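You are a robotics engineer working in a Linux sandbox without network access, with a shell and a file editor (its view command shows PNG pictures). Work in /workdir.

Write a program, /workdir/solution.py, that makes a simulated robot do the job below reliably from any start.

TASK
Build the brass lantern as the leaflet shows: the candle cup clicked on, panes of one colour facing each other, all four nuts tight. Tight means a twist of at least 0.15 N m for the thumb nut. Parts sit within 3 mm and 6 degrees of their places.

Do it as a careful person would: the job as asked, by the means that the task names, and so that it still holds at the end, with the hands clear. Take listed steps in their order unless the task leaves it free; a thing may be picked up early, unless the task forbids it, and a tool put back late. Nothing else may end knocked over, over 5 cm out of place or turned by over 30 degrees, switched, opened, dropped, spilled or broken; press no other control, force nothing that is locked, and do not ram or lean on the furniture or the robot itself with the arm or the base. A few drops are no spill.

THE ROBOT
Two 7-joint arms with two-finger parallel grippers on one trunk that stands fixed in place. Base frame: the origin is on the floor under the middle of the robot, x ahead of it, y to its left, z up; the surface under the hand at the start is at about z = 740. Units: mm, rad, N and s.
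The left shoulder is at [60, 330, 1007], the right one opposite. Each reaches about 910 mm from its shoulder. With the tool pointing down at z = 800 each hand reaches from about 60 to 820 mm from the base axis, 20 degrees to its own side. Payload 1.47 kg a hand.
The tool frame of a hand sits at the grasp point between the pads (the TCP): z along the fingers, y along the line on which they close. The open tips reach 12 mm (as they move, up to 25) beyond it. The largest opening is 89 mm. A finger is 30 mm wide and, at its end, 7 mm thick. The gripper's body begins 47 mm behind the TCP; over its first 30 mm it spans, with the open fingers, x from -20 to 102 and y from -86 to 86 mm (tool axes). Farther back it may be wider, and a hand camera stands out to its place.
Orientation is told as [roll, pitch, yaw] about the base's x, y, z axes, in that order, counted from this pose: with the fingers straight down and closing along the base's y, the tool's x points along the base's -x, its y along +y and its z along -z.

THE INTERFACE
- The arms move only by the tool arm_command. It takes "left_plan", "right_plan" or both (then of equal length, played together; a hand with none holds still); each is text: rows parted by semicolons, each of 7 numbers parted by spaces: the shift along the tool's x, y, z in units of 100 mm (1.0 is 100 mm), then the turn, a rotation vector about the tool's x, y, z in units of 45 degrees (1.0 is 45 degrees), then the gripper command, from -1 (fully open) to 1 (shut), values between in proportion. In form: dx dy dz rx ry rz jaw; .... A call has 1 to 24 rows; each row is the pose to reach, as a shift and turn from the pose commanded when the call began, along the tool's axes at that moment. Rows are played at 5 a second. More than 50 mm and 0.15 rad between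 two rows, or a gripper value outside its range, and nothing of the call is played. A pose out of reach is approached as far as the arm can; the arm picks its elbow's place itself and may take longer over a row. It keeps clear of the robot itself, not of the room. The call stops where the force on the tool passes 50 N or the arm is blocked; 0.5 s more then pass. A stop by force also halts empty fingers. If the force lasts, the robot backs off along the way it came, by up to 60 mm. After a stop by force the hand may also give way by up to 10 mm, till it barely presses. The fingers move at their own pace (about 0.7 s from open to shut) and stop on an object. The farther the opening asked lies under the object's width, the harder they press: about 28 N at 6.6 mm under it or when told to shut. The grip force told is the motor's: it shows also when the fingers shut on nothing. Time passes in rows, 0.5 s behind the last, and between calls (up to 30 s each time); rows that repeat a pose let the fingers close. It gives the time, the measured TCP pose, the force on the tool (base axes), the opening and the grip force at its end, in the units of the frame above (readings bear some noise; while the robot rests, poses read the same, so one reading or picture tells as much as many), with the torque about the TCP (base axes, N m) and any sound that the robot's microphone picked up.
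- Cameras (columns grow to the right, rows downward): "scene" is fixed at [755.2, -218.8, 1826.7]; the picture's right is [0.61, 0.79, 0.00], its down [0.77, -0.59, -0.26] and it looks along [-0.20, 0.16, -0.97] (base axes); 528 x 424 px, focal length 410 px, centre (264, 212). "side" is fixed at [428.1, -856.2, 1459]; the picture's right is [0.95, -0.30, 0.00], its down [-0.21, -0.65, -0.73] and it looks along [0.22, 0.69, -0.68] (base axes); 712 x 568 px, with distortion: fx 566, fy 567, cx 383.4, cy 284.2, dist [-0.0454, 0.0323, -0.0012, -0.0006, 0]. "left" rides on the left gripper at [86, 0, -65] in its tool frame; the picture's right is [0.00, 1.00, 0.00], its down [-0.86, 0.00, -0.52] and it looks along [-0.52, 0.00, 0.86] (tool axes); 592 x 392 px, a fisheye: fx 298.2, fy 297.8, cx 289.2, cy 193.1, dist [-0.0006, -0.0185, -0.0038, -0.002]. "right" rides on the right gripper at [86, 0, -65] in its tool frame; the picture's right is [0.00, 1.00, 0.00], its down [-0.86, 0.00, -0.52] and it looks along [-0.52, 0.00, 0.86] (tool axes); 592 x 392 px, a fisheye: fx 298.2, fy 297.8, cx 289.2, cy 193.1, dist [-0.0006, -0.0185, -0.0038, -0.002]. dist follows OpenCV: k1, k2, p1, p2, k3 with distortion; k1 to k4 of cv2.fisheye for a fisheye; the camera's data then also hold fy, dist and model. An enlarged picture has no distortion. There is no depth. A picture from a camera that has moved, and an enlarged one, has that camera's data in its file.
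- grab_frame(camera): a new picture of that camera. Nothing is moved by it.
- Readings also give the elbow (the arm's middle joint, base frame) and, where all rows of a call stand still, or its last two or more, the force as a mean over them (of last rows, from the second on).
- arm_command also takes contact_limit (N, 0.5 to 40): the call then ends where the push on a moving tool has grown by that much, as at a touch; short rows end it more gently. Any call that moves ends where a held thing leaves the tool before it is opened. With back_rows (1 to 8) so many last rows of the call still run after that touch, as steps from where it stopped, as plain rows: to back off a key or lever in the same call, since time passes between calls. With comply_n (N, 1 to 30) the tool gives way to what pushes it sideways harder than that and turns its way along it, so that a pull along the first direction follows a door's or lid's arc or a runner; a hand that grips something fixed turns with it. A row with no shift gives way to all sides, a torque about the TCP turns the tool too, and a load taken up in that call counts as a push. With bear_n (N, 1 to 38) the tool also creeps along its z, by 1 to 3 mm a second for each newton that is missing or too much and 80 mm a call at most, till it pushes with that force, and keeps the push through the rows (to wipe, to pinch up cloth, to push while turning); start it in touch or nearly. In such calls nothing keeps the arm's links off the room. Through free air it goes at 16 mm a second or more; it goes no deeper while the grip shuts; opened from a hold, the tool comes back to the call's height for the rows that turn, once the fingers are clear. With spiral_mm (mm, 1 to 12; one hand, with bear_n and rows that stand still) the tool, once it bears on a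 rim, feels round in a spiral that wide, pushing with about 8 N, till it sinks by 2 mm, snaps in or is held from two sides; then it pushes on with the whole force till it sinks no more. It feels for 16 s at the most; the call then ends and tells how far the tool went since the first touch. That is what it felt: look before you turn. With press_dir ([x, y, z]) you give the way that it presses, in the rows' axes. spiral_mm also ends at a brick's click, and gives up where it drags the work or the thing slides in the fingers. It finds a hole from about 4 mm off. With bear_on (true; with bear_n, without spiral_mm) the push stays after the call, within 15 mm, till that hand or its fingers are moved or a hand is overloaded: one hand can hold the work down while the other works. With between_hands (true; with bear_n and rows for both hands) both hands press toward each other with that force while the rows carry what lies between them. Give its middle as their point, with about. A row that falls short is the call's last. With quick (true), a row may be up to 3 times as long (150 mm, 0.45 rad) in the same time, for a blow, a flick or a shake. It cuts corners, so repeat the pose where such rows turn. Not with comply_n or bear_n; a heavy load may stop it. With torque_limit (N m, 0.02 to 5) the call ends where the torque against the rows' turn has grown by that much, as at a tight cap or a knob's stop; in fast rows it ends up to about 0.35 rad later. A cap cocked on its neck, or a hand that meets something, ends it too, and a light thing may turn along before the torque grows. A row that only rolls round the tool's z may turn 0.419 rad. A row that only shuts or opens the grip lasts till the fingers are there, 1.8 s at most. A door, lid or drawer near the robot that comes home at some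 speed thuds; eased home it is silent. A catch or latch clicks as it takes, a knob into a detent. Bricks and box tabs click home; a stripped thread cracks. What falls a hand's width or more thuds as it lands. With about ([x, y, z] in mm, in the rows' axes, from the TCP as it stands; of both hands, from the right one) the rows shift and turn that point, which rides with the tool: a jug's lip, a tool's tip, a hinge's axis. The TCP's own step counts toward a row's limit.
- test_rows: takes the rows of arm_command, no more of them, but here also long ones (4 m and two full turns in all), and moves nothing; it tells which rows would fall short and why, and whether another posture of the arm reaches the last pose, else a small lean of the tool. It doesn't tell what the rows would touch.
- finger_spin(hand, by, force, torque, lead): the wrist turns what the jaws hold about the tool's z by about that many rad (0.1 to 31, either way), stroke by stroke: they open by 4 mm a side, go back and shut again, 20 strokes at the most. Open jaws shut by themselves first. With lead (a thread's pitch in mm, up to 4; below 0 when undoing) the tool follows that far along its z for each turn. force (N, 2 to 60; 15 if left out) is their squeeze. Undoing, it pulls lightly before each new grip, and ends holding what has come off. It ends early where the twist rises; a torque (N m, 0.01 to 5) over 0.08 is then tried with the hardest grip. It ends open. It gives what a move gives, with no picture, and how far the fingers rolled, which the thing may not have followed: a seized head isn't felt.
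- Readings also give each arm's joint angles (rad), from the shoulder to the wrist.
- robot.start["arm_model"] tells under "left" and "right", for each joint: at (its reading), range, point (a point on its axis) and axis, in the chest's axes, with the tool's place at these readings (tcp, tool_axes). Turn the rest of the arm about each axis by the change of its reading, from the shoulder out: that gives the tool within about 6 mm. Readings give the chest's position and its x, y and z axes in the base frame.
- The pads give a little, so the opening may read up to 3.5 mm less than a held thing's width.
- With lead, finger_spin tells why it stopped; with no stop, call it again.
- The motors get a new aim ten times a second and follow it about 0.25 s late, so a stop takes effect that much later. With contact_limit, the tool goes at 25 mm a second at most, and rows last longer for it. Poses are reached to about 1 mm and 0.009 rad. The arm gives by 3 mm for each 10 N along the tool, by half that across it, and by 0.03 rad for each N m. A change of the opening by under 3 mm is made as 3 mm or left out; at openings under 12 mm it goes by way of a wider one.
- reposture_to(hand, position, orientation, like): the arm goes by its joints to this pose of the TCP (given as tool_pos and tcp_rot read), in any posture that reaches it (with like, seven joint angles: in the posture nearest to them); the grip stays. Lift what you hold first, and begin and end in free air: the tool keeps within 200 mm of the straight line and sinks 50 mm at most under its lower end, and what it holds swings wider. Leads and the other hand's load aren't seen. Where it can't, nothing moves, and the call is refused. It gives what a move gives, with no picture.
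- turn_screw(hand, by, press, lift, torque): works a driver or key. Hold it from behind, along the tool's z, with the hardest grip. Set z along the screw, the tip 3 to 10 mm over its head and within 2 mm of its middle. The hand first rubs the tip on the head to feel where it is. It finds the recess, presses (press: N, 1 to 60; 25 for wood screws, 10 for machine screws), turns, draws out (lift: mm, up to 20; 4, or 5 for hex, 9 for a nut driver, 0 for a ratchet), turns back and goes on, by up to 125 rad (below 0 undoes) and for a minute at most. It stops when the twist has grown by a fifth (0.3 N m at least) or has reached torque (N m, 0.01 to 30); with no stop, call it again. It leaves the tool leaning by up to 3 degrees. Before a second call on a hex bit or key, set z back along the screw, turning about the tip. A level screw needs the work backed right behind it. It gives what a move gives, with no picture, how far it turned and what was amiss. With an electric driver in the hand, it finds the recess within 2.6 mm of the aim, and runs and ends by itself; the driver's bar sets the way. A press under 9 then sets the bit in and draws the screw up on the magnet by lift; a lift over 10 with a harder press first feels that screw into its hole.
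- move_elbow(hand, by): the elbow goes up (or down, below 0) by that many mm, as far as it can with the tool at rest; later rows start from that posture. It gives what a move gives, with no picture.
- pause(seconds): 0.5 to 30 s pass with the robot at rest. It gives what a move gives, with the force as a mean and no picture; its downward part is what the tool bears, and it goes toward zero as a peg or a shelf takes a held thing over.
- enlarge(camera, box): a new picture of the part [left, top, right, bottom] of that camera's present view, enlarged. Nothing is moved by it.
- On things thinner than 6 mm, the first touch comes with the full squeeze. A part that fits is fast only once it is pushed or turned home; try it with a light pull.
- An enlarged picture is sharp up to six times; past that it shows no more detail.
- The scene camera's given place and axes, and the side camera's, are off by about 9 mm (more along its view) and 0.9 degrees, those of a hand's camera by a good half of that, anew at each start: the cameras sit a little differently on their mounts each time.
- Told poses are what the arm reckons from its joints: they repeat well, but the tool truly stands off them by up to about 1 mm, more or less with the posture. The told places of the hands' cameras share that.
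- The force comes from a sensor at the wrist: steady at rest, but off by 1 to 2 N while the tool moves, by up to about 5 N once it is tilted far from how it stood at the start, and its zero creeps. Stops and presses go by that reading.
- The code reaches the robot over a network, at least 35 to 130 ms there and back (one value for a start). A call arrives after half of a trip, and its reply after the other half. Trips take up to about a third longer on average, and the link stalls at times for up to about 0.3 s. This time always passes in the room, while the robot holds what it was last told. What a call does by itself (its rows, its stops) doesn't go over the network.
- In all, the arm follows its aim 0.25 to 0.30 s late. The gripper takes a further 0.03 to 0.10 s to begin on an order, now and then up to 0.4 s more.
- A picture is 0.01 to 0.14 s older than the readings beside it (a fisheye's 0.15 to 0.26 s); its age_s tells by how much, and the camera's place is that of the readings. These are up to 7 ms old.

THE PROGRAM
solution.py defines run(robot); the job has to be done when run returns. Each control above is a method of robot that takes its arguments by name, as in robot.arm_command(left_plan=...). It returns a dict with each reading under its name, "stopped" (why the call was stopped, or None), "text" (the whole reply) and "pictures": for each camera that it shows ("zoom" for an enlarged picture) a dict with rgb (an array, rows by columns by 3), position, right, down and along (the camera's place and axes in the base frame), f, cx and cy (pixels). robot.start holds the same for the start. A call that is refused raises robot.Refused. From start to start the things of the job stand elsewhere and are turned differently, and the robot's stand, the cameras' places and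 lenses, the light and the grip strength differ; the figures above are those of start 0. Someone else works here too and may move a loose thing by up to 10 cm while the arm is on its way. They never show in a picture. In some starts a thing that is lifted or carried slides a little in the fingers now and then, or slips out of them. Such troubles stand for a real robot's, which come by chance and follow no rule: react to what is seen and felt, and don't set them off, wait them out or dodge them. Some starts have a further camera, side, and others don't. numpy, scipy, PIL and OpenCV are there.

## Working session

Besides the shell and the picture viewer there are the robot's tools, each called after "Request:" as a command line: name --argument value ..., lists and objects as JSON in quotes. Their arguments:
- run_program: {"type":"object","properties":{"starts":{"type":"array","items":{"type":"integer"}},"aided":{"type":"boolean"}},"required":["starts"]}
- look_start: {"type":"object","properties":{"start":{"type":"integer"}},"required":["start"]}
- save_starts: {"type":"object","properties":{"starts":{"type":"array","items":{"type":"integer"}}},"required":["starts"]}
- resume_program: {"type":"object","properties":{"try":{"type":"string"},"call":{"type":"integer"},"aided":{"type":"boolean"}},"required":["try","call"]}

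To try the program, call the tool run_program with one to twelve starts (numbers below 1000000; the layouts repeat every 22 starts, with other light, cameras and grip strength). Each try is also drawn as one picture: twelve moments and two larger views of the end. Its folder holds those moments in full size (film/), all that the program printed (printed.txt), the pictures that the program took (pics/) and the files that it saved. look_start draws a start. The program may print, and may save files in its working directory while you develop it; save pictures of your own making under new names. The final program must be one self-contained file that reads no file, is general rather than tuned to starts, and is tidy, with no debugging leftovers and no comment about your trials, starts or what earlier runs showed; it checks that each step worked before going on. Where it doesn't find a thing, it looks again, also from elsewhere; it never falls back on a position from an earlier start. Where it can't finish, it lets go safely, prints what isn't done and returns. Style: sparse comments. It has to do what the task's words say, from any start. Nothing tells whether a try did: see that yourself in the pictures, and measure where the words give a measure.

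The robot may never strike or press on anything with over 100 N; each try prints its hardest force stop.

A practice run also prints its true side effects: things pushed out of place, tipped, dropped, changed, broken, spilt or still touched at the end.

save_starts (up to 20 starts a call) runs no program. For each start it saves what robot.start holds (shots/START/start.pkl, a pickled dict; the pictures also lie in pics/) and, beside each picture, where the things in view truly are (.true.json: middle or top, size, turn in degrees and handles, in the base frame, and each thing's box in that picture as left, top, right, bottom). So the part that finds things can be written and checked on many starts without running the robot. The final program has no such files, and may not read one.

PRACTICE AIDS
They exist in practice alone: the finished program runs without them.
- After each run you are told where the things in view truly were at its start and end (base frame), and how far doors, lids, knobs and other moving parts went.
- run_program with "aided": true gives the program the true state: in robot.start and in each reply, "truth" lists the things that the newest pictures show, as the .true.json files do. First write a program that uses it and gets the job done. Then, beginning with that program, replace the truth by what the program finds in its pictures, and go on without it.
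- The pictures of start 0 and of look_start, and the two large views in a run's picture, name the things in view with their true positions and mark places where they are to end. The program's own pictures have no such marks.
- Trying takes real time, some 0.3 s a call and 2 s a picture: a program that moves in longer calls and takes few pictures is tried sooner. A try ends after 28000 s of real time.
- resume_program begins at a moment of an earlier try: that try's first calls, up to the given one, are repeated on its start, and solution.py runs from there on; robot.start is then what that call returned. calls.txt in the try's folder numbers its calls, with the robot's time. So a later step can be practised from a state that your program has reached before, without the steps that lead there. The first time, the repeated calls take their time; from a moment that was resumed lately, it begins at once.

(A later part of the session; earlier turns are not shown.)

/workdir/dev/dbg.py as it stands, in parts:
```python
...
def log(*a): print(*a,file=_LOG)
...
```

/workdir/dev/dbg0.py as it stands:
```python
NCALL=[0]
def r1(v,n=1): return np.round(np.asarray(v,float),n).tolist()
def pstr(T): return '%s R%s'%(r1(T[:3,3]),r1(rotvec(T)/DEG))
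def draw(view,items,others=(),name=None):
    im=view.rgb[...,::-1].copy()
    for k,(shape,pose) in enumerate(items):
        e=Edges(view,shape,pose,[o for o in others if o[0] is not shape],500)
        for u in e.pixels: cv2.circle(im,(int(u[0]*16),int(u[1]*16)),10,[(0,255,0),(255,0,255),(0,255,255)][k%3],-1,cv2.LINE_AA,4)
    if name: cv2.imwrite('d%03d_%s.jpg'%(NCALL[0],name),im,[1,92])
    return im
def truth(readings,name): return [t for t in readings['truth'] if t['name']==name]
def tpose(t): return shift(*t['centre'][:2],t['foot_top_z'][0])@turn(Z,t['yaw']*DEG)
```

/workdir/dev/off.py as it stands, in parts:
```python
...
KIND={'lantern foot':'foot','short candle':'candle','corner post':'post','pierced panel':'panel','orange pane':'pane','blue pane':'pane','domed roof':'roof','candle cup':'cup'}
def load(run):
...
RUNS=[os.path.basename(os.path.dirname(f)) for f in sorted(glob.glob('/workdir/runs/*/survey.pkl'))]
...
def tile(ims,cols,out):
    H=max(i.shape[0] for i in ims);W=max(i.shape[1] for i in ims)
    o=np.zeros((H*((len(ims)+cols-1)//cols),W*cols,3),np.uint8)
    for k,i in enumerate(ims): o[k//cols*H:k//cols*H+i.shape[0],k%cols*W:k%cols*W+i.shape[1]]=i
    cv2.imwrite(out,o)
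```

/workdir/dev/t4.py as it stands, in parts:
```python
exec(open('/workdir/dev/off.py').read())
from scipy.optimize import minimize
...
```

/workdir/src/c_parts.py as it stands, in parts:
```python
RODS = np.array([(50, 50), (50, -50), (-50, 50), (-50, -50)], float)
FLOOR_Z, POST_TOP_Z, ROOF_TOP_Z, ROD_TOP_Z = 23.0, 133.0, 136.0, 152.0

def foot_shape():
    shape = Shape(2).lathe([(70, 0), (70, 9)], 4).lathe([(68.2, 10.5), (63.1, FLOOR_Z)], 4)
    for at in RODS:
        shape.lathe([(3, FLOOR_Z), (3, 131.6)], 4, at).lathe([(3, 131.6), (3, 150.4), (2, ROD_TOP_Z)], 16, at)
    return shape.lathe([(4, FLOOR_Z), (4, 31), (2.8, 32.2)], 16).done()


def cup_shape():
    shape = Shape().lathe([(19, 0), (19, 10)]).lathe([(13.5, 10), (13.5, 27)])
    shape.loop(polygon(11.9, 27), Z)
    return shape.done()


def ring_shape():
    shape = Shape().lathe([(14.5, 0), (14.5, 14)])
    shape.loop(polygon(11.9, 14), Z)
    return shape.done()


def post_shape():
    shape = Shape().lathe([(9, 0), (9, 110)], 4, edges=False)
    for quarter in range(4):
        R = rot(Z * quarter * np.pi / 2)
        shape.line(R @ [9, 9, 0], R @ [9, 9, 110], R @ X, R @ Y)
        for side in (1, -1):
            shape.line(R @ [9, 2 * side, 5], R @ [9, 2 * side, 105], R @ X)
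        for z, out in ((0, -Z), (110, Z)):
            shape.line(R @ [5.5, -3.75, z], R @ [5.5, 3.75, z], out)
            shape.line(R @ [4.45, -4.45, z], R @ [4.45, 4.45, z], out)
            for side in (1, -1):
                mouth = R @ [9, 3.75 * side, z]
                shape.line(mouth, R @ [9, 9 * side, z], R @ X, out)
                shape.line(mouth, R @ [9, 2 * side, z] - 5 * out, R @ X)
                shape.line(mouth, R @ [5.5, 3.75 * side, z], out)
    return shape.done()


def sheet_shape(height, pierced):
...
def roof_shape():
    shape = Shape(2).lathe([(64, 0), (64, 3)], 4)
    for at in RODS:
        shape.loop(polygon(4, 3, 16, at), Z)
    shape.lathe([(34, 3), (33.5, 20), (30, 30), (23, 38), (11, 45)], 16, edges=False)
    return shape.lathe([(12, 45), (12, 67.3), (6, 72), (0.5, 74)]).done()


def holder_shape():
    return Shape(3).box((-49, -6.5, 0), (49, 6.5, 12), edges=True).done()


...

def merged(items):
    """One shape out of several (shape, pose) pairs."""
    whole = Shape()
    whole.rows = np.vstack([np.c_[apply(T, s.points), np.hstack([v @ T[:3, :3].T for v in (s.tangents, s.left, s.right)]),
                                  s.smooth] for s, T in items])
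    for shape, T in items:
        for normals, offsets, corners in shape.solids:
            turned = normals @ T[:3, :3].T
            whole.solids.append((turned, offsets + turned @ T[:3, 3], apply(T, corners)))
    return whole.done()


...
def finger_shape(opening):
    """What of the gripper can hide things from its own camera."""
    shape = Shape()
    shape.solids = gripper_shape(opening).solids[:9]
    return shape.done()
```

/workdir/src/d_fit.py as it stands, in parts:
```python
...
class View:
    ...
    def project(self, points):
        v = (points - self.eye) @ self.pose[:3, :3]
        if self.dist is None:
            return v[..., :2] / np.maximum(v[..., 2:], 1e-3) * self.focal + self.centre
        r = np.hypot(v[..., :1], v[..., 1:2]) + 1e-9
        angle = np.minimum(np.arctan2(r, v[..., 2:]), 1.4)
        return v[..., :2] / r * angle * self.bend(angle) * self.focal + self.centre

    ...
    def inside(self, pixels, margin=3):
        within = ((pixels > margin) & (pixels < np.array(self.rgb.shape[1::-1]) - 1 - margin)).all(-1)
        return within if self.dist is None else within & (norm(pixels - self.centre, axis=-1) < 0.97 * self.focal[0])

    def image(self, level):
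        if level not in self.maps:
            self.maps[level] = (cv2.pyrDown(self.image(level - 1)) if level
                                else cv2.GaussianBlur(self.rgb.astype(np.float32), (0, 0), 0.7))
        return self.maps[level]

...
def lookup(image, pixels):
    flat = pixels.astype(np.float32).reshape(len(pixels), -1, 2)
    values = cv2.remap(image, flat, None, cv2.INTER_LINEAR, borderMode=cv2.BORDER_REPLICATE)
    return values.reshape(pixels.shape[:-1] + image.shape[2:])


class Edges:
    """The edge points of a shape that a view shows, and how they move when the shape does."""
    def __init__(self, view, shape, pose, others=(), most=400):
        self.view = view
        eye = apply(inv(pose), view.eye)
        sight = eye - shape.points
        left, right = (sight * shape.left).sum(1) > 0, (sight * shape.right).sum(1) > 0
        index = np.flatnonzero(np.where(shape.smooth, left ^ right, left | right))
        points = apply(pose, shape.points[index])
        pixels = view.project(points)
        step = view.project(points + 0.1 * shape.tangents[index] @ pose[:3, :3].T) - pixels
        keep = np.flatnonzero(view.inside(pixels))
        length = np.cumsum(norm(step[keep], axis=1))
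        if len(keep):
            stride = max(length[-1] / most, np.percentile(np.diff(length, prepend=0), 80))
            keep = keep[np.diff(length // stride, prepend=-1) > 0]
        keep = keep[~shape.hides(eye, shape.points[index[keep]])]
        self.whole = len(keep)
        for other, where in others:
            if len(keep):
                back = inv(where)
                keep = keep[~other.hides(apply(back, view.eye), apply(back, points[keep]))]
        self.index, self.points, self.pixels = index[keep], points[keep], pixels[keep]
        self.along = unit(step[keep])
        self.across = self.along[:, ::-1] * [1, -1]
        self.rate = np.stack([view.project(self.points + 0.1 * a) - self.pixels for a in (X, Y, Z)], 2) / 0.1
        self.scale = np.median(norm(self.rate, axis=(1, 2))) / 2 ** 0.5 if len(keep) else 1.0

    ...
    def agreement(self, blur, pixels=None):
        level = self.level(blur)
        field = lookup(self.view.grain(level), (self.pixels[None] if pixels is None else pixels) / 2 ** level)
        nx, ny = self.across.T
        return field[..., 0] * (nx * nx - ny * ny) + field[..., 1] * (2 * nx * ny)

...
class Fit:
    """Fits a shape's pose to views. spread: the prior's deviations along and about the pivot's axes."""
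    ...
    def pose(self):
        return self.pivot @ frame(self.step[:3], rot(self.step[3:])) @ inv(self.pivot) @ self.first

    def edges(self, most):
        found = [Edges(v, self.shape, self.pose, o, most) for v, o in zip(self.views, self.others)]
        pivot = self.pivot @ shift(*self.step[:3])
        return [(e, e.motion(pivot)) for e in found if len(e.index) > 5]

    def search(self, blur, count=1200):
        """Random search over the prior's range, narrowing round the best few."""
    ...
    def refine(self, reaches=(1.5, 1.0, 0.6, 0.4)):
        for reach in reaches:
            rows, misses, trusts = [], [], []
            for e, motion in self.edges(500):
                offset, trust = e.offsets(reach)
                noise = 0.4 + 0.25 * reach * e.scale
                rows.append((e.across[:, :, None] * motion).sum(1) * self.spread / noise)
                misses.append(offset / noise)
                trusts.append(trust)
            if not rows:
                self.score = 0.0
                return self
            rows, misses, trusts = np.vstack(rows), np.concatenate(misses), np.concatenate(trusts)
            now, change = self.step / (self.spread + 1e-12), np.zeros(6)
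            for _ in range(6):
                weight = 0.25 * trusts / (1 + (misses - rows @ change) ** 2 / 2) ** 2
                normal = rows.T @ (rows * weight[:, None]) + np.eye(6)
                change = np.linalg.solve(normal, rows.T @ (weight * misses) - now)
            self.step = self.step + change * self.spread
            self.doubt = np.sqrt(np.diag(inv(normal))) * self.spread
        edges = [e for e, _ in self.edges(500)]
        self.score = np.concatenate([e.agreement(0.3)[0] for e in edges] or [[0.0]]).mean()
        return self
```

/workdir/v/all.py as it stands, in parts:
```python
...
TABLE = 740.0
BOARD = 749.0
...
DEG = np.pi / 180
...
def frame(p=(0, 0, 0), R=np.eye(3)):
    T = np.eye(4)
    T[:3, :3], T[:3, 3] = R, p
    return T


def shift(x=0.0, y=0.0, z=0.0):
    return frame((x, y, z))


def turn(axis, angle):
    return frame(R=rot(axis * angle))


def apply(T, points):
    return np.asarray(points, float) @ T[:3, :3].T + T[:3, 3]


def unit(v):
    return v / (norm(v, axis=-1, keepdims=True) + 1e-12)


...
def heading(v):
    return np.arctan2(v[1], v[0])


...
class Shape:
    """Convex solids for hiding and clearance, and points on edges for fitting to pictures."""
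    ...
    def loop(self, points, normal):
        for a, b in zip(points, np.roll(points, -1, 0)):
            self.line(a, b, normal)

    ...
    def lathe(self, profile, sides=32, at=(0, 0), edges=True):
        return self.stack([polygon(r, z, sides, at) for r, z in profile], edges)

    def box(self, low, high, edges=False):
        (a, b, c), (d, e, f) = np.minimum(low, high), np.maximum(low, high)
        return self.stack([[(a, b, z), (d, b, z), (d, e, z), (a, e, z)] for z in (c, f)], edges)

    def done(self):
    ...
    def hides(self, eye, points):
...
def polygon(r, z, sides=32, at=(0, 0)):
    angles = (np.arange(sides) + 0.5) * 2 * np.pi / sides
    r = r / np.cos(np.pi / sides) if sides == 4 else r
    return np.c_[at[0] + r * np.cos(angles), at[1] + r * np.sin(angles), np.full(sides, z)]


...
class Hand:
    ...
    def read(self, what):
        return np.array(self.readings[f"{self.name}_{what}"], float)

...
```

```bash
cd /workdir && python3 - <<'E'
s=open('src/c_parts.py').read()
a=s.index('def ring_shape'); b=s.index('def post_shape')
s=s[:a]+s[b:]
a=s.index('def holder_shape'); b=s.index('def merged')
s=s[:a]+'''def board_shape():
    shape = Shape(3).box((-125, -160, 0), (125, 160, 9), edges=True).lathe([(14.5, 9), (14.5, 22)], 16, RING)
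    shape.loop(polygon(11, 22, 16, RING), Z)
    return shape.done()


def rack_shape():
    shape = Shape(4).box((-125, -125, 0), (125, 125, 9), edges=True)
    for x, y in HOLDERS:
        shape.box((x - 6, y - 49, 9), (x + 6, y + 49, 23), edges=True)
    return shape.done()


SHAPES = {
    "foot": foot_shape(), "cup": cup_shape(), "post": post_shape(), "roof": roof_shape(),
    "candle": Shape().lathe([(8.5, 0), (10.5, 2), (10.5, 58), (8.5, 60)]).done(),
    "panel": sheet_shape(36, True), "pane": sheet_shape(72, False),
    "nut": Shape().lathe([(7.2, 0), (7.2, 12)]).lathe([(12.2, 12), (12.2, 24), (0.5, 33)]).done(),
    "board": board_shape(), "rack": rack_shape(),
}


'''+s[b:]
s=s.replace('''FLOOR_Z, POST''','''RING = (-85, 72)
HOLDERS = [(x, y) for x in (-99, -33, 33, 99) for y in (-60, 60)]
FLOOR_Z, POST''')
open('src/c_parts.py','w').write(s)
s=open('src/d_fit.py').read()
s=s.replace('''        for other, where in others:
            if len(keep):
                back = inv(where)
                keep = keep[~other.hides(apply(back, view.eye), apply(back, points[keep]))]
''','''        ray = apply(pose, shape.middle) - view.eye
        for other, where in [(finger_shape(round(view.opening)), view.tool), *others]:
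            offset = apply(where, other.middle) - view.eye
            if len(keep) and norm(np.cross(offset, unit(ray))) < other.radius + shape.radius:
                back = inv(where)
                keep = keep[~other.hides(apply(back, view.eye), apply(back, points[keep]))]
''').replace('''        self.whole = len(keep)
''','')
s=s.replace('''[Edges(v, self.shape, self.pose, o, most) for v, o in zip(self.views, self.others)]''','''[Edges(view, self.shape, self.pose, self.others, most) for view in self.views]''')
open('src/d_fit.py','w').write(s)
E
cat > src/f_find.py <<'E'
# ---------------------------------------------------------------- finding things

# How each kind can rest: (tilt, the turn about the vertical after which it looks the same), in degrees.
RESTS = {
    "board": [(0, 0)], "rack": [(0, 0)], "foot": [(0, 90)], "roof": [(0, 90)],
    "cup": [(0, 0), (180, 0), (90, 360)], "candle": [(0, 0), (90, 360)], "post": [(0, 90), (90, 180)],
    "panel": [(0, 180), (90, 180)], "pane": [(0, 180), (90, 180)], "nut": [(0, 0), (90, 360), (143.6, 360)],
}
ROUND = ("cup", "candle", "nut")
WORK_AREA = np.array([(470, -720), (850, 580)], float)


class Part:
    def __init__(self, kind, colour, pose, score=0.0):
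        self.kind, self.colour, self.pose, self.score = kind, colour, pose, score
        self.shape = SHAPES[kind]
        self.seat = None

    @property
    def middle(self):
        return apply(self.pose, self.shape.middle)

    @property
    def corners(self):
        return apply(self.pose, self.shape.corners)

    def distance(self, points):
        return self.shape.distance(apply(inv(self.pose), points))

    def fit(self, views, others, spread):
        """A fit whose turns are about the part's own axes."""
        spread = np.array(spread) * [1, 1, 1, 1, 1, self.kind not in ROUND]
        hiding = [(part.shape, part.pose) for part in others if part is not self]
        return Fit(self.shape, self.pose, views, hiding, spread, self.pose @ shift(*self.shape.middle))


def resting(kind, tilt, yaw):
    """The pose that has the part's middle over the origin and its lowest point at height 0."""
    T = turn(Z, yaw * DEG) @ turn(X, tilt * DEG) @ shift(*-SHAPES[kind].middle)
    return shift(z=-apply(T, SHAPES[kind].corners)[:, 2].min()) @ T


def table_colour(views):
    grid = np.mgrid[500:820:8, -600:500:8, TABLE:TABLE + 1].reshape(3, -1).T
    pixels = [view.project(grid) for view in views]
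    seen = np.vstack([lookup(view.image(0), p[view.inside(p)]) for view, p in zip(views, pixels)])
    seen = seen[np.argsort((seen[:, 0] + 8) / (seen[:, 1] + 8))]
    return np.median(seen[len(seen) // 20:len(seen) // 3], 0)


def colours(rgb, table):
    """Which pixels have which colour, judged against the table's own."""
    r, g, b = np.moveaxis(np.log((rgb + 8) / (table + 8)), -1, 0)
    warm, red = r - b, r - g
    return {
        "brass": (warm > 1.08) & (red < 0.27 + 0.22 * warm) & (red > 0.12 + 0.17 * warm),
        "orange": (warm > 0.8) & (red > 0.3 + 0.21 * warm) & (r > -0.05),
        "dark": (warm > 0.5) & (red > 0.2 + 0.27 * warm) & (r < -0.1),
        "white": (warm > 0.25) & (warm < 0.68) & (red < 0.08 + 0.5 * warm) & (r > 0.1),
        "blue": (warm < 0.55) & (red > 0.09 + 0.5 * warm),
        "wood": (warm > 0.68) & (warm < 1.08) & (red < 0.2 + 0.3 * warm),
        "table": (abs(warm) < 0.17) & (abs(red - 0.5 * warm) < 0.07),
    }


class Survey:
    """For each point of a grid over the table, the share of the views that show each colour there."""
    STEP, RISE = 3, 6

    def __init__(self, views, area):
        self.views = views
        (x0, y0), (x1, y1) = area
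        self.grid = np.moveaxis(np.mgrid[x0:x1:self.STEP, y0:y1:self.STEP], 0, -1)
        self.layers, self.labels = {}, []
        for view in views:
            masks = colours(view.image(0), view.table)
            self.names = list(masks)
            label = np.select(list(masks.values()), range(2, len(masks) + 2), 1).astype(np.uint8)
            label[~view.inside(np.moveaxis(np.indices(label.shape)[::-1], 0, -1))] = 0
            for _, _, corners in finger_shape(round(view.opening)).solids:
                outline = cv2.convexHull(view.project(apply(view.tool, corners)).astype(np.int32))
                cv2.fillConvexPoly(label, outline, 0)
            self.labels.append(label)

    def share(self, colour, z):
        level = max(round((z - TABLE - 2) / self.RISE), 0)
        if level not in self.layers:
            points = np.dstack([self.grid, np.full(self.grid.shape[:2], TABLE + 2 + level * self.RISE)])
            seen = np.array([cv2.remap(label, view.project(points).astype(np.float32), None, cv2.INTER_NEAREST)
                             for view, label in zip(self.views, self.labels)])
            count = np.float32(0.7) + (seen > 0).sum(0, np.float32)
            self.layers[level] = {name: (seen == i + 2).sum(0, np.float32) / count for i, name in enumerate(self.names)}
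        return self.layers[level][colour]

    def match(self, kind, colour, pose):
        """How well the colour fills the part's outline, and stops there, at each place of the grid."""
        shape = SHAPES[kind]
        points = apply(pose, shape.points[np.linspace(0, len(shape.points) - 1, 61).astype(int)])
        outward = points - apply(pose, shape.middle)
        total = 0
        for weight, probes in ((1, points - 2.5 * unit(outward)), (-0.7, points + 7 * unit(outward * [1, 1, 0]))):
            for probe in probes:
                cells = -np.round(probe[:2] / self.STEP).astype(int)
                total = total + weight * np.roll(self.share(colour, probe[2]), cells, (0, 1))
        return total / len(points)

    def find(self, kind, colour, count, known):
        """Up to so many parts of a kind that are not among the known ones, the surest first."""
        shape = SHAPES[kind]
        if kind in ("board", "rack"):
            poses = [shift(z=TABLE) @ resting(kind, 0, yaw) for yaw in range(-20, 21, 2)]
        else:
            poses = [shift(z=TABLE + 5) @ resting(kind, tilt, yaw) for tilt, period in RESTS[kind]
                     for yaw in np.arange(0, period or 1, min(400 / shape.radius, 24))]
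        matches = np.array([self.match(kind, colour, pose) for pose in poses])
        best = matches.max(0)
        found = []
        for _ in range(count + 8):
            cell = np.unravel_index(best.argmax(), best.shape)
            if best[cell] < 0.06 or sum(part.score > 0.42 for part in found) >= count:
                break
            near = norm(self.grid - self.grid[cell], axis=2)
            scores, places = matches[:, near < 10], self.grid[near < 10]
            guesses = [Part(kind, colour, shift(*places[scores[i].argmax()]) @ poses[i])
                       for i in np.argsort(-scores.max(1))[:12 if kind in ROUND else 4]]
            part = self.confirm(guesses, known + found)
            best[near < 18] = 0
            if part:
                found.append(part)
                flat = np.c_[self.grid.reshape(-1, 2), np.full(best.size, part.middle[2])]
                best[part.distance(flat).reshape(best.shape) < 10] = 0
        return sorted(found, key=lambda part: -part.score)[:count]

    def confirm(self, guesses, known):
        guesses = [guess for guess in guesses if not any(overlap(guess, part) for part in known)]
        if not guesses:
            return None
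        middle = guesses[0].middle
        views = sorted((view for view in self.views if view.inside(view.project(middle), 15)),
                       key=lambda view: norm(view.eye - middle))[:5]
        lean = {"cup": 7, "nut": 6, "roof": 3, "panel": 2.5, "pane": 2.5}.get(guesses[0].kind, 1)
        turned = min(200 / guesses[0].shape.radius, 8)
        fits = []
        for guess in guesses:
            upright = abs(guess.pose[2, 2]) > 0.9
            spread = (3, 3, 3, *((lean, lean, turned) if upright else (lean, turned, lean)))
            fits.append(guess.fit(views, known, spread).search(2.5, 400))
        fit = max((fit.refine((2.5, 1.5, 1)) for fit in sorted(fits, key=lambda fit: -fit.score)[:3]),
                  key=lambda fit: fit.score)
        part = Part(guesses[0].kind, guesses[0].colour, fit.pose, fit.score)
        return part if fit.score > 0.27 and not any(overlap(part, other) for other in known) else None


def overlap(a, b):
    if norm(a.middle - b.middle) > a.shape.radius + b.shape.radius or b.kind in ("board", "rack") != (a.colour == "wood"):
        return False
    if b.colour == "wood" and a.colour != "wood":
        return False
    points = a.middle + 0.7 * (apply(a.pose, a.shape.points[::5]) - a.middle)
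    return (b.distance(points) < 1).mean() > 0.15


STOCK = [("board", "wood", 1), ("rack", "wood", 1), ("foot", "brass", 1), ("roof", "brass", 1), ("post", "dark", 4),
         ("candle", "white", 1), ("pane", "blue", 2), ("pane", "orange", 2), ("cup", "brass", 1),
         ("panel", "brass", 4), ("nut", "brass", 4)]


E
sed -i 's/ or b.kind in ("board", "rack") != (a.colour == "wood"):/:/' src/f_find.py
cat > dev/t5.py <<'E'
exec(open('/workdir/dev/off.py').read())
_c=Survey.confirm
def conf(self,g,k):
    p=_c(self,g,k)
    if VERB: print('     try',g[0].kind,r1(g[0].middle),'->',p and (r1(p.middle),round(float(p.score),2)))
    return p
Survey.confirm=conf
VERB='-v' in sys.argv
for run in [a for a in sys.argv[1:] if a[0]!='-'] or RUNS:
    V,T=load(run); t0=time.time()
    for h in V:
        c=table_colour(V[h])
        for v in V[h]: v.table=c
    S=Survey(V['right']+V['left'],WORK_AREA); known=[]
    for kind,colour,n in STOCK:
        f=S.find(kind,colour,n,known); known+=f
        out=[]
        for p in f:
            tt=[t for t in T if KIND[t['name']]==kind]
            e=min([norm(p.middle-t['centre']) for t in tt]) if tt else -1
            out.append('%.2f e%.1f t%.0f z%.0f'%(p.score,e,np.arccos(p.pose[2,2])/DEG,p.corners[:,2].min()))
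        print(run,kind,colour,'OK' if len(f)==n else 'MISSING',out,'%.1fs'%(time.time()-t0))
    tile([draw(v,[(p.shape,p.pose) for p in known],[(p.shape,p.pose) for p in known]) for v in (V['right'][0],V['right'][2],V['right'][4],V['left'][2])],2,run+'.png')
E
python3 dev/t5.py 006_start17 -v
```

```text
     try board [641.0, -246.0, 751.0] -> ([640.2, -246.0, 750.4], 0.51)
006_start17 board wood OK ['0.51 e-1.0 t0 z739'] 1.1s
     try rack [641.0, -216.0, 751.5] -> None
     try rack [656.0, 318.0, 751.5] -> ([656.7, 316.7, 750.5], 0.47)
006_start17 rack wood OK ['0.47 e-1.0 t0 z739'] 1.8s
     try foot [716.0, 45.0, 821.0] -> ([719.7, 48.3, 816.0], 0.56)
006_start17 foot brass OK ['0.56 e0.8 t0 z740'] 3.3s
     try roof [677.0, -390.0, 782.0] -> ([675.0, -391.1, 786.3], 0.66)
006_start17 roof brass OK ['0.66 e0.3 t0 z749'] 4.1s
     try post [650.0, -114.0, 800.0] -> ([648.4, -115.3, 803.8], 0.52)
     try post [716.0, -183.0, 800.0] -> ([716.7, -181.4, 804.2], 0.52)
     try post [647.0, -177.0, 800.0] -> ([646.9, -180.3, 804.7], 0.5)
     try post [719.0, -117.0, 800.0] -> ([718.5, -116.1, 802.6], 0.45)
006_start17 post dark OK ['0.52 e0.6 t0 z749', '0.52 e2.4 t0 z749', '0.50 e1.4 t0 z750', '0.45 e1.8 t1 z748'] 6.4s
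     try candle [557.0, -171.0, 775.0] -> ([557.2, -171.9, 778.8], 0.7)
006_start17 candle white OK ['0.70 e0.3 t0 z749'] 7.1s
     try pane [767.0, 372.0, 781.0] -> ([757.2, 370.6, 784.8], 0.63)
     try pane [629.0, 378.0, 781.0] -> ([628.9, 378.0, 783.5], 0.65)
006_start17 pane blue OK ['0.65 e1.5 t2 z747', '0.63 e0.5 t4 z749'] 7.9s
     try pane [557.0, 381.0, 781.0] -> ([559.8, 381.9, 788.3], 0.56)
     try pane [692.0, 375.0, 781.0] -> ([691.3, 374.3, 784.0], 0.51)
006_start17 pane orange OK ['0.56 e3.3 t4 z752', '0.51 e1.2 t3 z747'] 8.8s
     try cup [665.0, -273.0, 758.5] -> ([660.8, -274.1, 747.1], 0.35)
     try cup [551.0, -330.0, 763.9] -> None
     try cup [719.0, -246.0, 763.9] -> ([715.3, -246.8, 753.9], 0.29)
     try cup [545.0, -393.0, 763.9] -> None
     try cup [695.0, -330.0, 758.5] -> None
     try cup [515.0, -105.0, 758.5] -> ([508.6, -101.6, 759.3], 0.54)
006_start17 cup brass OK ['0.54 e0.8 t22 z740'] 12.0s
     try panel [674.0, 72.0, 746.5] -> None
     try panel [710.0, -354.0, 746.5] -> None
     try panel [674.0, -342.0, 746.5] -> None
     try panel [638.0, -360.0, 746.5] -> None
     try panel [629.0, -393.0, 746.5] -> None
     try panel [701.0, 96.0, 746.5] -> None
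     try panel [644.0, -426.0, 746.5] -> None
     try panel [674.0, 30.0, 746.5] -> None
     try panel [746.0, 93.0, 746.5] -> None
     try panel [725.0, -390.0, 746.5] -> ([724.5, -389.7, 746.4], 0.9)
     try panel [677.0, -438.0, 746.5] -> None
     try panel [674.0, 60.0, 746.5] -> None
006_start17 panel brass MISSING ['0.90 e641.6 t90 z745'] 13.1s
     try nut [665.0, -273.0, 758.6] -> ([665.1, -273.9, 761.3], 0.41)
     try nut [551.0, -330.0, 757.1] -> ([553.0, -327.7, 765.6], 0.48)
     try nut [545.0, -390.0, 757.1] -> ([545.1, -391.6, 761.5], 0.41)
     try nut [716.0, -246.0, 757.1] -> ([717.3, -246.4, 761.3], 0.41)
     try nut [518.0, -102.0, 757.1] -> None
     try nut [668.0, 105.0, 758.6] -> None
     try nut [698.0, -321.0, 758.6] -> None
     try nut [776.0, 96.0, 757.1] -> None
     try nut [608.0, -369.0, 757.1] -> None
     try nut [650.0, -456.0, 758.6] -> None
     try nut [773.0, -6.0, 757.1] -> None
     try nut [668.0, 96.0, 758.6] -> None
006_start17 nut brass OK ['0.48 e-1.0 t1 z749', '0.41 e-1.0 t91 z749', '0.41 e-1.0 t90 z749', '0.41 e-1.0 t89 z749'] 15.7s
```

```bash
cd /workdir && python3 - <<'E'
s=open('src/d_fit.py').read()
s=s.replace('''        ray = apply(pose, shape.middle)''','''        self.whole = len(keep)
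        ray = apply(pose, shape.middle)''')
s=s.replace('''        self.score = np.concatenate([e.agreement(0.3)[0] for e in edges] or [[0.0]]).mean()
''','''        enough = max(sum(len(e.index) for e in edges), 0.4 * sum(e.whole for e in edges), 30)
        self.score = sum(e.agreement(0.3).sum() for e in edges) / enough
''')
open('src/d_fit.py','w').write(s)
s=open('src/f_find.py').read()
s=s.replace('''    def match(self, kind, colour, pose):
''','''    def covered(self, parts, margin):
        """The cells of the grid that lie under or near the parts."""
        mask = np.zeros(self.grid.shape[:2], np.uint8)
        for part in parts:
            cells = np.round((part.corners[:, :2] - self.grid[0, 0]) / self.STEP).astype(np.int32)
            cv2.fillConvexPoly(mask, cv2.convexHull(cells[:, ::-1].copy()), 1)
        return cv2.distanceTransform(1 - mask, cv2.DIST_L2, 5) * self.STEP <= margin

    def match(self, kind, shares, pose):
''').replace("np.roll(self.share(colour, probe[2]), cells, (0, 1))","np.roll(shares(self.level(probe[2])), cells, (0, 1))")
s=s.replace('''    def share(self, colour, z):
        level = max(round((z - TABLE - 2) / self.RISE), 0)
''','''    def level(self, z):
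        return max(round((z - TABLE - 2) / self.RISE), 0)

    def share(self, colour, level):
''')
s=s.replace('''        matches = np.array([self.match(kind, colour, pose) for pose in poses])
        best = matches.max(0)
''','''        free = ~self.covered([part for part in known if part.colour == colour], 5)
        shares = lru_cache(lambda level: self.share(colour, level) * free)
        matches = np.array([self.match(kind, shares, pose) for pose in poses])
        best = matches.max(0) * free
''').replace('''                flat = np.c_[self.grid.reshape(-1, 2), np.full(best.size, part.middle[2])]
                best[part.distance(flat).reshape(best.shape) < 10] = 0
''','''                best[self.covered([part], 10)] = 0
''').replace("part.score > 0.42","part.score > 0.38")
open('src/f_find.py','w').write(s)
E
python3 dev/t5.py 006_start17 -v | tail -22; python3 dev/t5.py 006_start{0,2,6,12,14}
```

```text
     try pane [767.0, 372.0, 781.0] -> ([757.2, 370.6, 784.8], 0.63)
     try pane [629.0, 378.0, 781.0] -> ([628.9, 378.0, 783.5], 0.65)
006_start17 pane blue OK ['0.65 e1.5 t2 z747', '0.63 e0.5 t4 z749'] 7.4s
     try pane [557.0, 381.0, 781.0] -> ([559.8, 381.9, 788.3], 0.56)
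     try pane [692.0, 375.0, 781.0] -> ([691.3, 374.3, 784.0], 0.51)
006_start17 pane orange OK ['0.56 e3.3 t4 z752', '0.51 e1.2 t3 z747'] 8.2s
     try cup [665.0, -273.0, 758.5] -> ([660.8, -274.1, 747.1], 0.35)
     try cup [551.0, -330.0, 763.9] -> None
     try cup [719.0, -246.0, 763.9] -> ([715.3, -246.8, 753.9], 0.29)
     try cup [545.0, -393.0, 763.9] -> None
     try cup [515.0, -105.0, 758.5] -> ([508.5, -101.5, 759.1], 0.55)
006_start17 cup brass OK ['0.55 e0.7 t23 z739'] 10.8s
     try panel [620.0, 249.0, 763.0] -> ([618.9, 258.4, 768.4], 0.47)
     try panel [686.0, 252.0, 763.0] -> ([686.8, 254.6, 767.1], 0.46)
     try panel [755.0, 261.0, 763.0] -> ([751.7, 251.2, 767.0], 0.49)
     try panel [551.0, 252.0, 763.0] -> ([553.1, 261.1, 761.7], 0.46)
006_start17 panel brass OK ['0.49 e0.4 t2 z749', '0.47 e1.9 t4 z750', '0.46 e5.4 t1 z743', '0.46 e0.9 t1 z749'] 12.2s
     try nut [665.0, -273.0, 758.6] -> ([665.1, -273.9, 761.3], 0.41)
     try nut [551.0, -330.0, 757.1] -> ([553.0, -327.7, 765.6], 0.47)
     try nut [545.0, -390.0, 757.1] -> ([545.1, -391.6, 761.5], 0.41)
     try nut [716.0, -246.0, 757.1] -> ([717.3, -246.4, 761.4], 0.41)
006_start17 nut brass OK ['0.47 e-1.0 t2 z749', '0.41 e-1.0 t91 z749', '0.41 e-1.0 t90 z749', '0.41 e-1.0 t89 z749'] 14.5s
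006_start0 board wood OK ['0.71 e-1.0 t0 z740'] 0.9s
006_start0 rack wood OK ['0.50 e-1.0 t0 z739'] 1.7s
006_start0 foot brass OK ['0.53 e1.3 t0 z741'] 3.0s
006_start0 roof brass OK ['0.60 e1.7 t0 z750'] 3.6s
006_start0 post dark OK ['0.52 e0.9 t0 z750', '0.50 e0.6 t0 z750', '0.47 e0.4 t0 z749', '0.47 e0.5 t0 z749'] 5.8s
006_start0 candle white OK ['0.72 e0.7 t0 z750'] 6.5s
006_start0 pane blue OK ['0.66 e1.2 t3 z748', '0.62 e1.6 t4 z748'] 7.6s
006_start0 pane orange OK ['0.55 e7.2 t7 z742', '0.52 e1.5 t3 z748'] 8.5s
006_start0 cup brass OK ['0.54 e15.8 t179 z732'] 9.1s
006_start0 panel brass OK ['0.52 e2.7 t3 z749', '0.51 e7.9 t3 z742', '0.50 e1.8 t1 z749', '0.47 e1.3 t2 z749'] 10.5s
006_start0 nut brass OK ['0.49 e-1.0 t89 z742', '0.38 e-1.0 t89 z742', '0.33 e-1.0 t92 z751', '0.32 e-1.0 t144 z740'] 16.5s
006_start2 board wood OK ['0.69 e-1.0 t0 z740'] 0.9s
006_start2 rack wood OK ['0.42 e-1.0 t0 z740'] 1.6s
006_start2 foot brass OK ['0.56 e1.7 t0 z741'] 2.9s
006_start2 roof brass OK ['0.61 e1.3 t5 z742'] 3.6s
006_start2 post dark OK ['0.50 e1.3 t0 z749', '0.47 e0.5 t0 z749', '0.46 e1.4 t0 z750', '0.44 e0.9 t0 z749'] 5.7s
006_start2 candle white OK ['0.60 e0.4 t0 z749'] 6.5s
006_start2 pane blue OK ['0.59 e1.2 t3 z749', '0.50 e1.2 t3 z748'] 7.3s
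006_start2 pane orange OK ['0.54 e1.5 t3 z747', '0.49 e0.6 t3 z749'] 8.0s
006_start2 cup brass OK ['0.56 e15.7 t178 z732'] 8.7s
006_start2 panel brass OK ['0.51 e8.1 t3 z740', '0.46 e1.4 t3 z749', '0.45 e1.8 t6 z750', '0.44 e7.3 t3 z741'] 10.1s
006_start2 nut brass OK ['0.36 e-1.0 t91 z750', '0.36 e-1.0 t91 z750', '0.34 e-1.0 t91 z750', '0.33 e-1.0 t121 z737'] 16.4s
006_start6 board wood OK ['0.61 e-1.0 t0 z741'] 0.9s
006_start6 rack wood OK ['0.45 e-1.0 t0 z739'] 1.6s
006_start6 foot brass OK ['0.57 e1.2 t0 z741'] 2.8s
006_start6 roof brass OK ['0.66 e1.9 t0 z751'] 3.4s
006_start6 post dark OK ['0.51 e1.8 t0 z750', '0.47 e1.5 t0 z750', '0.46 e1.2 t0 z750', '0.44 e1.7 t0 z751'] 5.3s
006_start6 candle white OK ['0.62 e1.9 t0 z751'] 6.0s
006_start6 pane blue OK ['0.64 e0.5 t3 z748', '0.54 e2.2 t3 z746'] 6.8s
006_start6 pane orange OK ['0.55 e1.4 t3 z748', '0.55 e0.7 t3 z748'] 7.7s
006_start6 cup brass OK ['0.50 e15.0 t178 z733'] 8.3s
006_start6 panel brass OK ['0.52 e6.8 t2 z742', '0.48 e1.0 t3 z748', '0.47 e0.8 t1 z749', '0.45 e1.1 t2 z750'] 9.8s
006_start6 nut brass OK ['0.45 e-1.0 t100 z742', '0.45 e-1.0 t142 z741', '0.42 e-1.0 t92 z741', '0.41 e-1.0 t91 z750'] 15.5s
006_start12 board wood OK ['0.71 e-1.0 t0 z740'] 0.8s
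006_start12 rack wood OK ['0.46 e-1.0 t0 z740'] 1.6s
006_start12 foot brass OK ['0.58 e2.3 t0 z741'] 2.9s
006_start12 roof brass OK ['0.61 e1.7 t0 z750'] 3.5s
006_start12 post dark OK ['0.49 e2.0 t0 z749', '0.48 e2.0 t0 z750', '0.48 e1.2 t0 z750', '0.47 e1.8 t0 z750'] 5.6s
006_start12 candle white OK ['0.62 e1.8 t0 z750'] 6.2s
006_start12 pane blue OK ['0.65 e1.0 t3 z749', '0.54 e2.7 t1 z750'] 7.1s
006_start12 pane orange OK ['0.58 e1.7 t5 z748', '0.53 e2.3 t3 z748'] 7.9s
006_start12 cup brass OK ['0.53 e2.0 t22 z742'] 9.4s
006_start12 panel brass OK ['0.52 e1.9 t3 z750', '0.51 e6.9 t4 z742', '0.46 e3.4 t4 z744', '0.44 e0.9 t3 z749'] 10.8s
006_start12 nut brass OK ['0.37 e-1.0 t91 z750', '0.36 e-1.0 t141 z739', '0.35 e-1.0 t87 z742', '0.30 e-1.0 t88 z750'] 16.4s
006_start14 board wood OK ['0.55 e-1.0 t0 z740'] 0.8s
006_start14 rack wood OK ['0.44 e-1.0 t0 z738'] 1.5s
006_start14 foot brass OK ['0.58 e1.8 t0 z740'] 2.8s
006_start14 roof brass OK ['0.65 e1.3 t5 z741'] 3.5s
006_start14 post dark OK ['0.54 e0.8 t0 z749', '0.53 e1.0 t0 z750', '0.53 e1.2 t0 z750', '0.53 e1.1 t0 z750'] 5.6s
006_start14 candle white OK ['0.72 e2.0 t1 z751'] 6.2s
006_start14 pane blue OK ['0.56 e1.9 t4 z748', '0.54 e6.2 t2 z744'] 7.8s
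006_start14 pane orange OK ['0.49 e1.1 t3 z748', '0.45 e3.0 t4 z746'] 8.6s
006_start14 cup brass OK ['0.53 e10.1 t167 z736'] 9.2s
006_start14 panel brass OK ['0.50 e10.1 t5 z739', '0.43 e5.6 t1 z744', '0.42 e3.5 t3 z748', '0.41 e1.2 t2 z748'] 10.7s
006_start14 nut brass OK ['0.57 e-1.0 t143 z741', '0.42 e-1.0 t93 z751', '0.38 e-1.0 t90 z750', '0.34 e-1.0 t89 z750'] 16.8s/workdir/v/all.py:720: RuntimeWarning: overflow encountered in multiply
  return cv2.distanceTransform(1 - mask, cv2.DIST_L2, 5) * self.STEP <= margin
/workdir/v/all.py:720: RuntimeWarning: overflow encountered in multiply
  return cv2.distanceTransform(1 - mask, cv2.DIST_L2, 5) * self.STEP <= margin
```

```bash
cd /workdir && python3 - <<'E'
s=open('src/f_find.py').read()
a=s.index('    def confirm('); b=s.index('STOCK =')
s=s[:a]+'''    def confirm(self, guesses, known):
        guesses = [guess for guess in guesses if not any(overlap(guess, part) for part in known)]
        if not guesses:
            return None
        middle = guesses[0].middle
        views = sorted((view for view in self.views if view.inside(view.project(middle), 15)),
                       key=lambda view: norm(view.eye - middle))[:5]
        part = likeliest(guesses, views, known, (2.5, 1.5, 1))
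        return part if part.score > 0.25 and not any(overlap(part, other) for other in known) else None


def ground(points, known):
    """The height of the table, or of the board or rack on it, under each point."""
    level = np.array(points) * [1, 1, 0] + [0, 0, TABLE + 4]
    height = np.full(len(level), TABLE)
    for tray in known:
        if tray.kind in TRAYS:
            size = tray.shape.corners.max(0)[:2]
            height[(abs(apply(inv(tray.pose), level)[:, :2]) < size).all(1)] = BOARD
    return height


def likeliest(guesses, views, known, reaches):
    """Sets each guess on the ground and fits it; one that lies across an edge may lean."""
    fits = []
    for guess in guesses:
        heights = ground(guess.corners, known) if guess.kind not in TRAYS else np.array([TABLE])
        guess.pose = shift(z=heights.mean() - guess.corners[:, 2].min()) @ guess.pose
        across = np.ptp(heights) > 0
        lean = 220 / guess.shape.radius if across else 2.5 if guess.kind in SHEETS else 1
        turned = min(200 / guess.shape.radius, 8)
        leans = (lean, lean, turned) if abs(guess.pose[2, 2]) > 0.9 else (max(lean, 2), turned, 1)
        fits.append(guess.fit(views, known, (3, 3, 3 if across else 1, *leans), level=True).search(reaches[0], 400))
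    parts = []
    for fit in sorted(fits, key=lambda fit: -fit.score)[:4]:
        part = Part(guesses[0].kind, guesses[0].colour, fit.refine(reaches).pose)
        sunk = (ground(part.corners, known) - part.corners[:, 2]).max() if part.kind not in TRAYS else 0
        part.score = fit.score - 0.03 * max(abs(sunk) - 2.5, 0)
        parts.append(part)
    return max(parts, key=lambda part: part.score)


def overlap(a, b):
    if norm(a.middle - b.middle) > a.shape.radius + b.shape.radius or (a.kind in TRAYS) != (b.kind in TRAYS):
        return False
    points = a.middle + 0.7 * (apply(a.pose, a.shape.points[::5]) - a.middle)
    return (b.distance(points) < 1).mean() > 0.15


'''+s[b:]
s=s.replace('''ROUND = ("cup", "candle", "nut")''','''ROUND, SHEETS, TRAYS = ("cup", "candle", "nut"), ("panel", "pane"), ("board", "rack")''').replace('kind in ("board", "rack")','kind in TRAYS')
s=s.replace("* self.STEP <= margin","<= margin / self.STEP")
a=s.index('    def fit(self'); b=s.index('def resting')
s=s[:a]+'''    def fit(self, views, others, spread, level=False):
        """A fit about the part's own axes or, with level, about the upright ones nearest to them."""
        pivot = self.pose @ shift(*self.shape.middle)
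        spread = np.array(spread, float)
        if level:
            pivot = frame(self.middle) @ turn(Z, heading(self.pose[:3, 0]))
            if abs(self.pose[2, 2]) <= 0.9:
                spread[4:] = spread[5], spread[4]
        if self.kind in ROUND and abs(pivot[:3, 2] @ self.pose[:3, 2]) > 0.9:
            spread[5] = 0
        hiding = [(part.shape, part.pose) for part in others if part is not self]
        return Fit(self.shape, self.pose, views, hiding, spread, pivot)


'''+s[b:]
s=s.replace('''        leans = (lean, lean, turned) if abs(guess.pose[2, 2]) > 0.9 else (max(lean, 2), turned, 1)
        fits.append(guess.fit(views, known, (3, 3, 3 if across else 1, *leans), level=True).search(reaches[0], 400))
''','''        fits.append(guess.fit(views, known, (3, 3, 3 if across else 1, lean, lean, turned)).search(reaches[0], 400))
''')
a=s.index('    def fit(self'); b=s.index('def resting')
s=s[:a]+'''    def fit(self, views, others, spread, pivot=None):
        """A fit to the views; spread is along and about the pivot's axes, upright ones if none is given."""
        if pivot is None:
            pivot = frame(self.middle) @ turn(Z, heading(self.pose[:3, 0]))
        spread = np.array(spread, float)
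        if self.kind in ROUND:
            spread[3:][abs(self.pose[:3, 2] @ pivot[:3, :3]) > 0.9] = 0
        hiding = [(part.shape, part.pose) for part in others if part is not self]
        return Fit(self.shape, self.pose, views, hiding, spread, pivot)


'''+s[b:]
open('src/f_find.py','w').write(s)
s=open('dev/t5.py').read()
s+='''    ims=[]
    for p in known:
        if p.kind in('nut','cup'):
            vs=sorted((v for v in V['right'] if v.inside(v.project(p.middle),25)),key=lambda v:norm(v.eye-p.middle))[:3]
            for v in vs+vs[:3-len(vs)]:
                u=v.project(p.middle).astype(int); im=cv2.resize(cv2.getRectSubPix(v.rgb[...,::-1].copy(),(48,48),(u[0]-.5,u[1]-.5)),None,fx=3,fy=3,interpolation=cv2.INTER_CUBIC)
                for q in Edges(v,p.shape,p.pose,(),60).pixels: cv2.circle(im,tuple(((q-u+24.5)*3).astype(int).tolist()),0,(0,255,0),-1)
                cv2.putText(im,'%.2f %d'%(p.score,np.arccos(p.pose[2,2])/DEG),(2,12),0,.4,(255,255,255)); ims.append(im)
    ALL=globals().get('ALL',[])+(ims+ims)[:15]
tile(ALL,15,'a.png')
'''
open('dev/t5.py','w').write(s)
E
python3 dev/t5.py | grep -v -e board -e rack -e foot -e post -e candle
```

```text
006_start0 roof brass OK ['0.60 e1.7 t0 z750'] 4.0s
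006_start0 pane blue OK ['0.66 e1.0 t3 z748', '0.62 e1.4 t4 z749'] 8.7s
006_start0 pane orange OK ['0.55 e0.6 t4 z747', '0.52 e1.5 t3 z748'] 9.7s
006_start0 cup brass OK ['0.54 e1.5 t0 z750'] 10.4s
006_start0 panel brass OK ['0.52 e2.8 t4 z749', '0.51 e1.4 t3 z750', '0.47 e1.3 t2 z749', '0.47 e0.4 t4 z749'] 12.3s
006_start0 nut brass OK ['0.49 e-1.0 t90 z741', '0.37 e-1.0 t90 z741', '0.36 e-1.0 t114 z747', '0.34 e-1.0 t155 z738'] 19.1s
006_start12 roof brass OK ['0.60 e1.7 t0 z750'] 3.9s
006_start12 pane blue OK ['0.65 e1.0 t3 z749', '0.55 e2.7 t2 z749'] 8.2s
006_start12 pane orange OK ['0.56 e1.7 t2 z749', '0.53 e2.4 t3 z748'] 9.1s
006_start12 cup brass OK ['0.53 e1.4 t21 z742'] 10.9s
006_start12 panel brass OK ['0.51 e1.6 t1 z748', '0.47 e1.2 t2 z748', '0.46 e1.3 t1 z749', '0.45 e2.0 t2 z749'] 12.6s
006_start12 nut brass OK ['0.36 e-1.0 t91 z750', '0.35 e-1.0 t143 z739', '0.34 e-1.0 t89 z741', '0.30 e-1.0 t89 z750'] 19.0s
006_start14 roof brass OK ['0.65 e1.2 t5 z741'] 4.0s
006_start14 pane blue OK ['0.56 e1.7 t4 z748', '0.52 e2.6 t1 z749'] 9.0s
006_start14 pane orange OK ['0.49 e0.8 t1 z749', '0.45 e1.4 t2 z748'] 10.0s
006_start14 cup brass OK ['0.52 e0.9 t1 z749'] 10.7s
006_start14 panel brass OK ['0.46 e2.2 t1 z748', '0.42 e2.8 t2 z748', '0.41 e2.1 t3 z748', '0.41 e2.6 t2 z750'] 12.6s
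006_start14 nut brass OK ['0.57 e-1.0 t143 z740', '0.41 e-1.0 t91 z750', '0.38 e-1.0 t90 z750', '0.34 e-1.0 t89 z750'] 19.3s
006_start17 roof brass OK ['0.66 e0.3 t0 z749'] 3.9s
006_start17 pane blue OK ['0.65 e1.1 t2 z748', '0.63 e0.5 t4 z749'] 8.2s
006_start17 pane orange OK ['0.57 e2.7 t4 z751', '0.52 e1.0 t3 z748'] 9.1s
006_start17 cup brass OK ['0.55 e0.7 t23 z739'] 12.2s
006_start17 panel brass OK ['0.49 e0.4 t2 z749', '0.47 e1.7 t4 z750', '0.46 e0.9 t1 z749', '0.44 e1.4 t3 z749'] 14.0s
006_start17 nut brass OK ['0.47 e-1.0 t1 z749', '0.42 e-1.0 t90 z749', '0.41 e-1.0 t90 z749', '0.40 e-1.0 t89 z749'] 16.7s
006_start2 roof brass OK ['0.61 e1.3 t5 z742'] 3.9s
006_start2 pane blue OK ['0.59 e1.2 t3 z749', '0.50 e0.9 t3 z748'] 8.4s
006_start2 pane orange OK ['0.53 e0.9 t2 z748', '0.49 e0.8 t3 z749'] 9.4s
006_start2 cup brass OK ['0.51 e1.3 t1 z749'] 10.1s
006_start2 panel brass OK ['0.46 e1.5 t3 z749', '0.45 e1.8 t6 z750', '0.43 e1.8 t3 z750', '0.40 e2.2 t4 z750'] 11.8s
006_start2 nut brass OK ['0.36 e-1.0 t90 z750', '0.36 e-1.0 t91 z750', '0.35 e-1.0 t90 z750', '0.26 e-1.0 t143 z741'] 18.8s
006_start6 roof brass OK ['0.66 e2.0 t0 z751'] 4.1s
006_start6 pane blue OK ['0.64 e0.3 t3 z749', '0.54 e1.7 t3 z747'] 8.6s
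006_start6 pane orange OK ['0.56 e1.2 t3 z748', '0.55 e0.5 t3 z749'] 9.5s
006_start6 cup brass OK ['0.45 e2.2 t3 z750'] 10.3s
006_start6 panel brass OK ['0.53 e2.2 t3 z750', '0.52 e1.3 t5 z749', '0.47 e1.1 t3 z748', '0.44 e1.0 t2 z750'] 12.1s
006_start6 nut brass OK ['0.45 e-1.0 t101 z741', '0.42 e-1.0 t91 z741', '0.40 e-1.0 t91 z750', '0.35 e-1.0 t143 z746'] 19.1s
```

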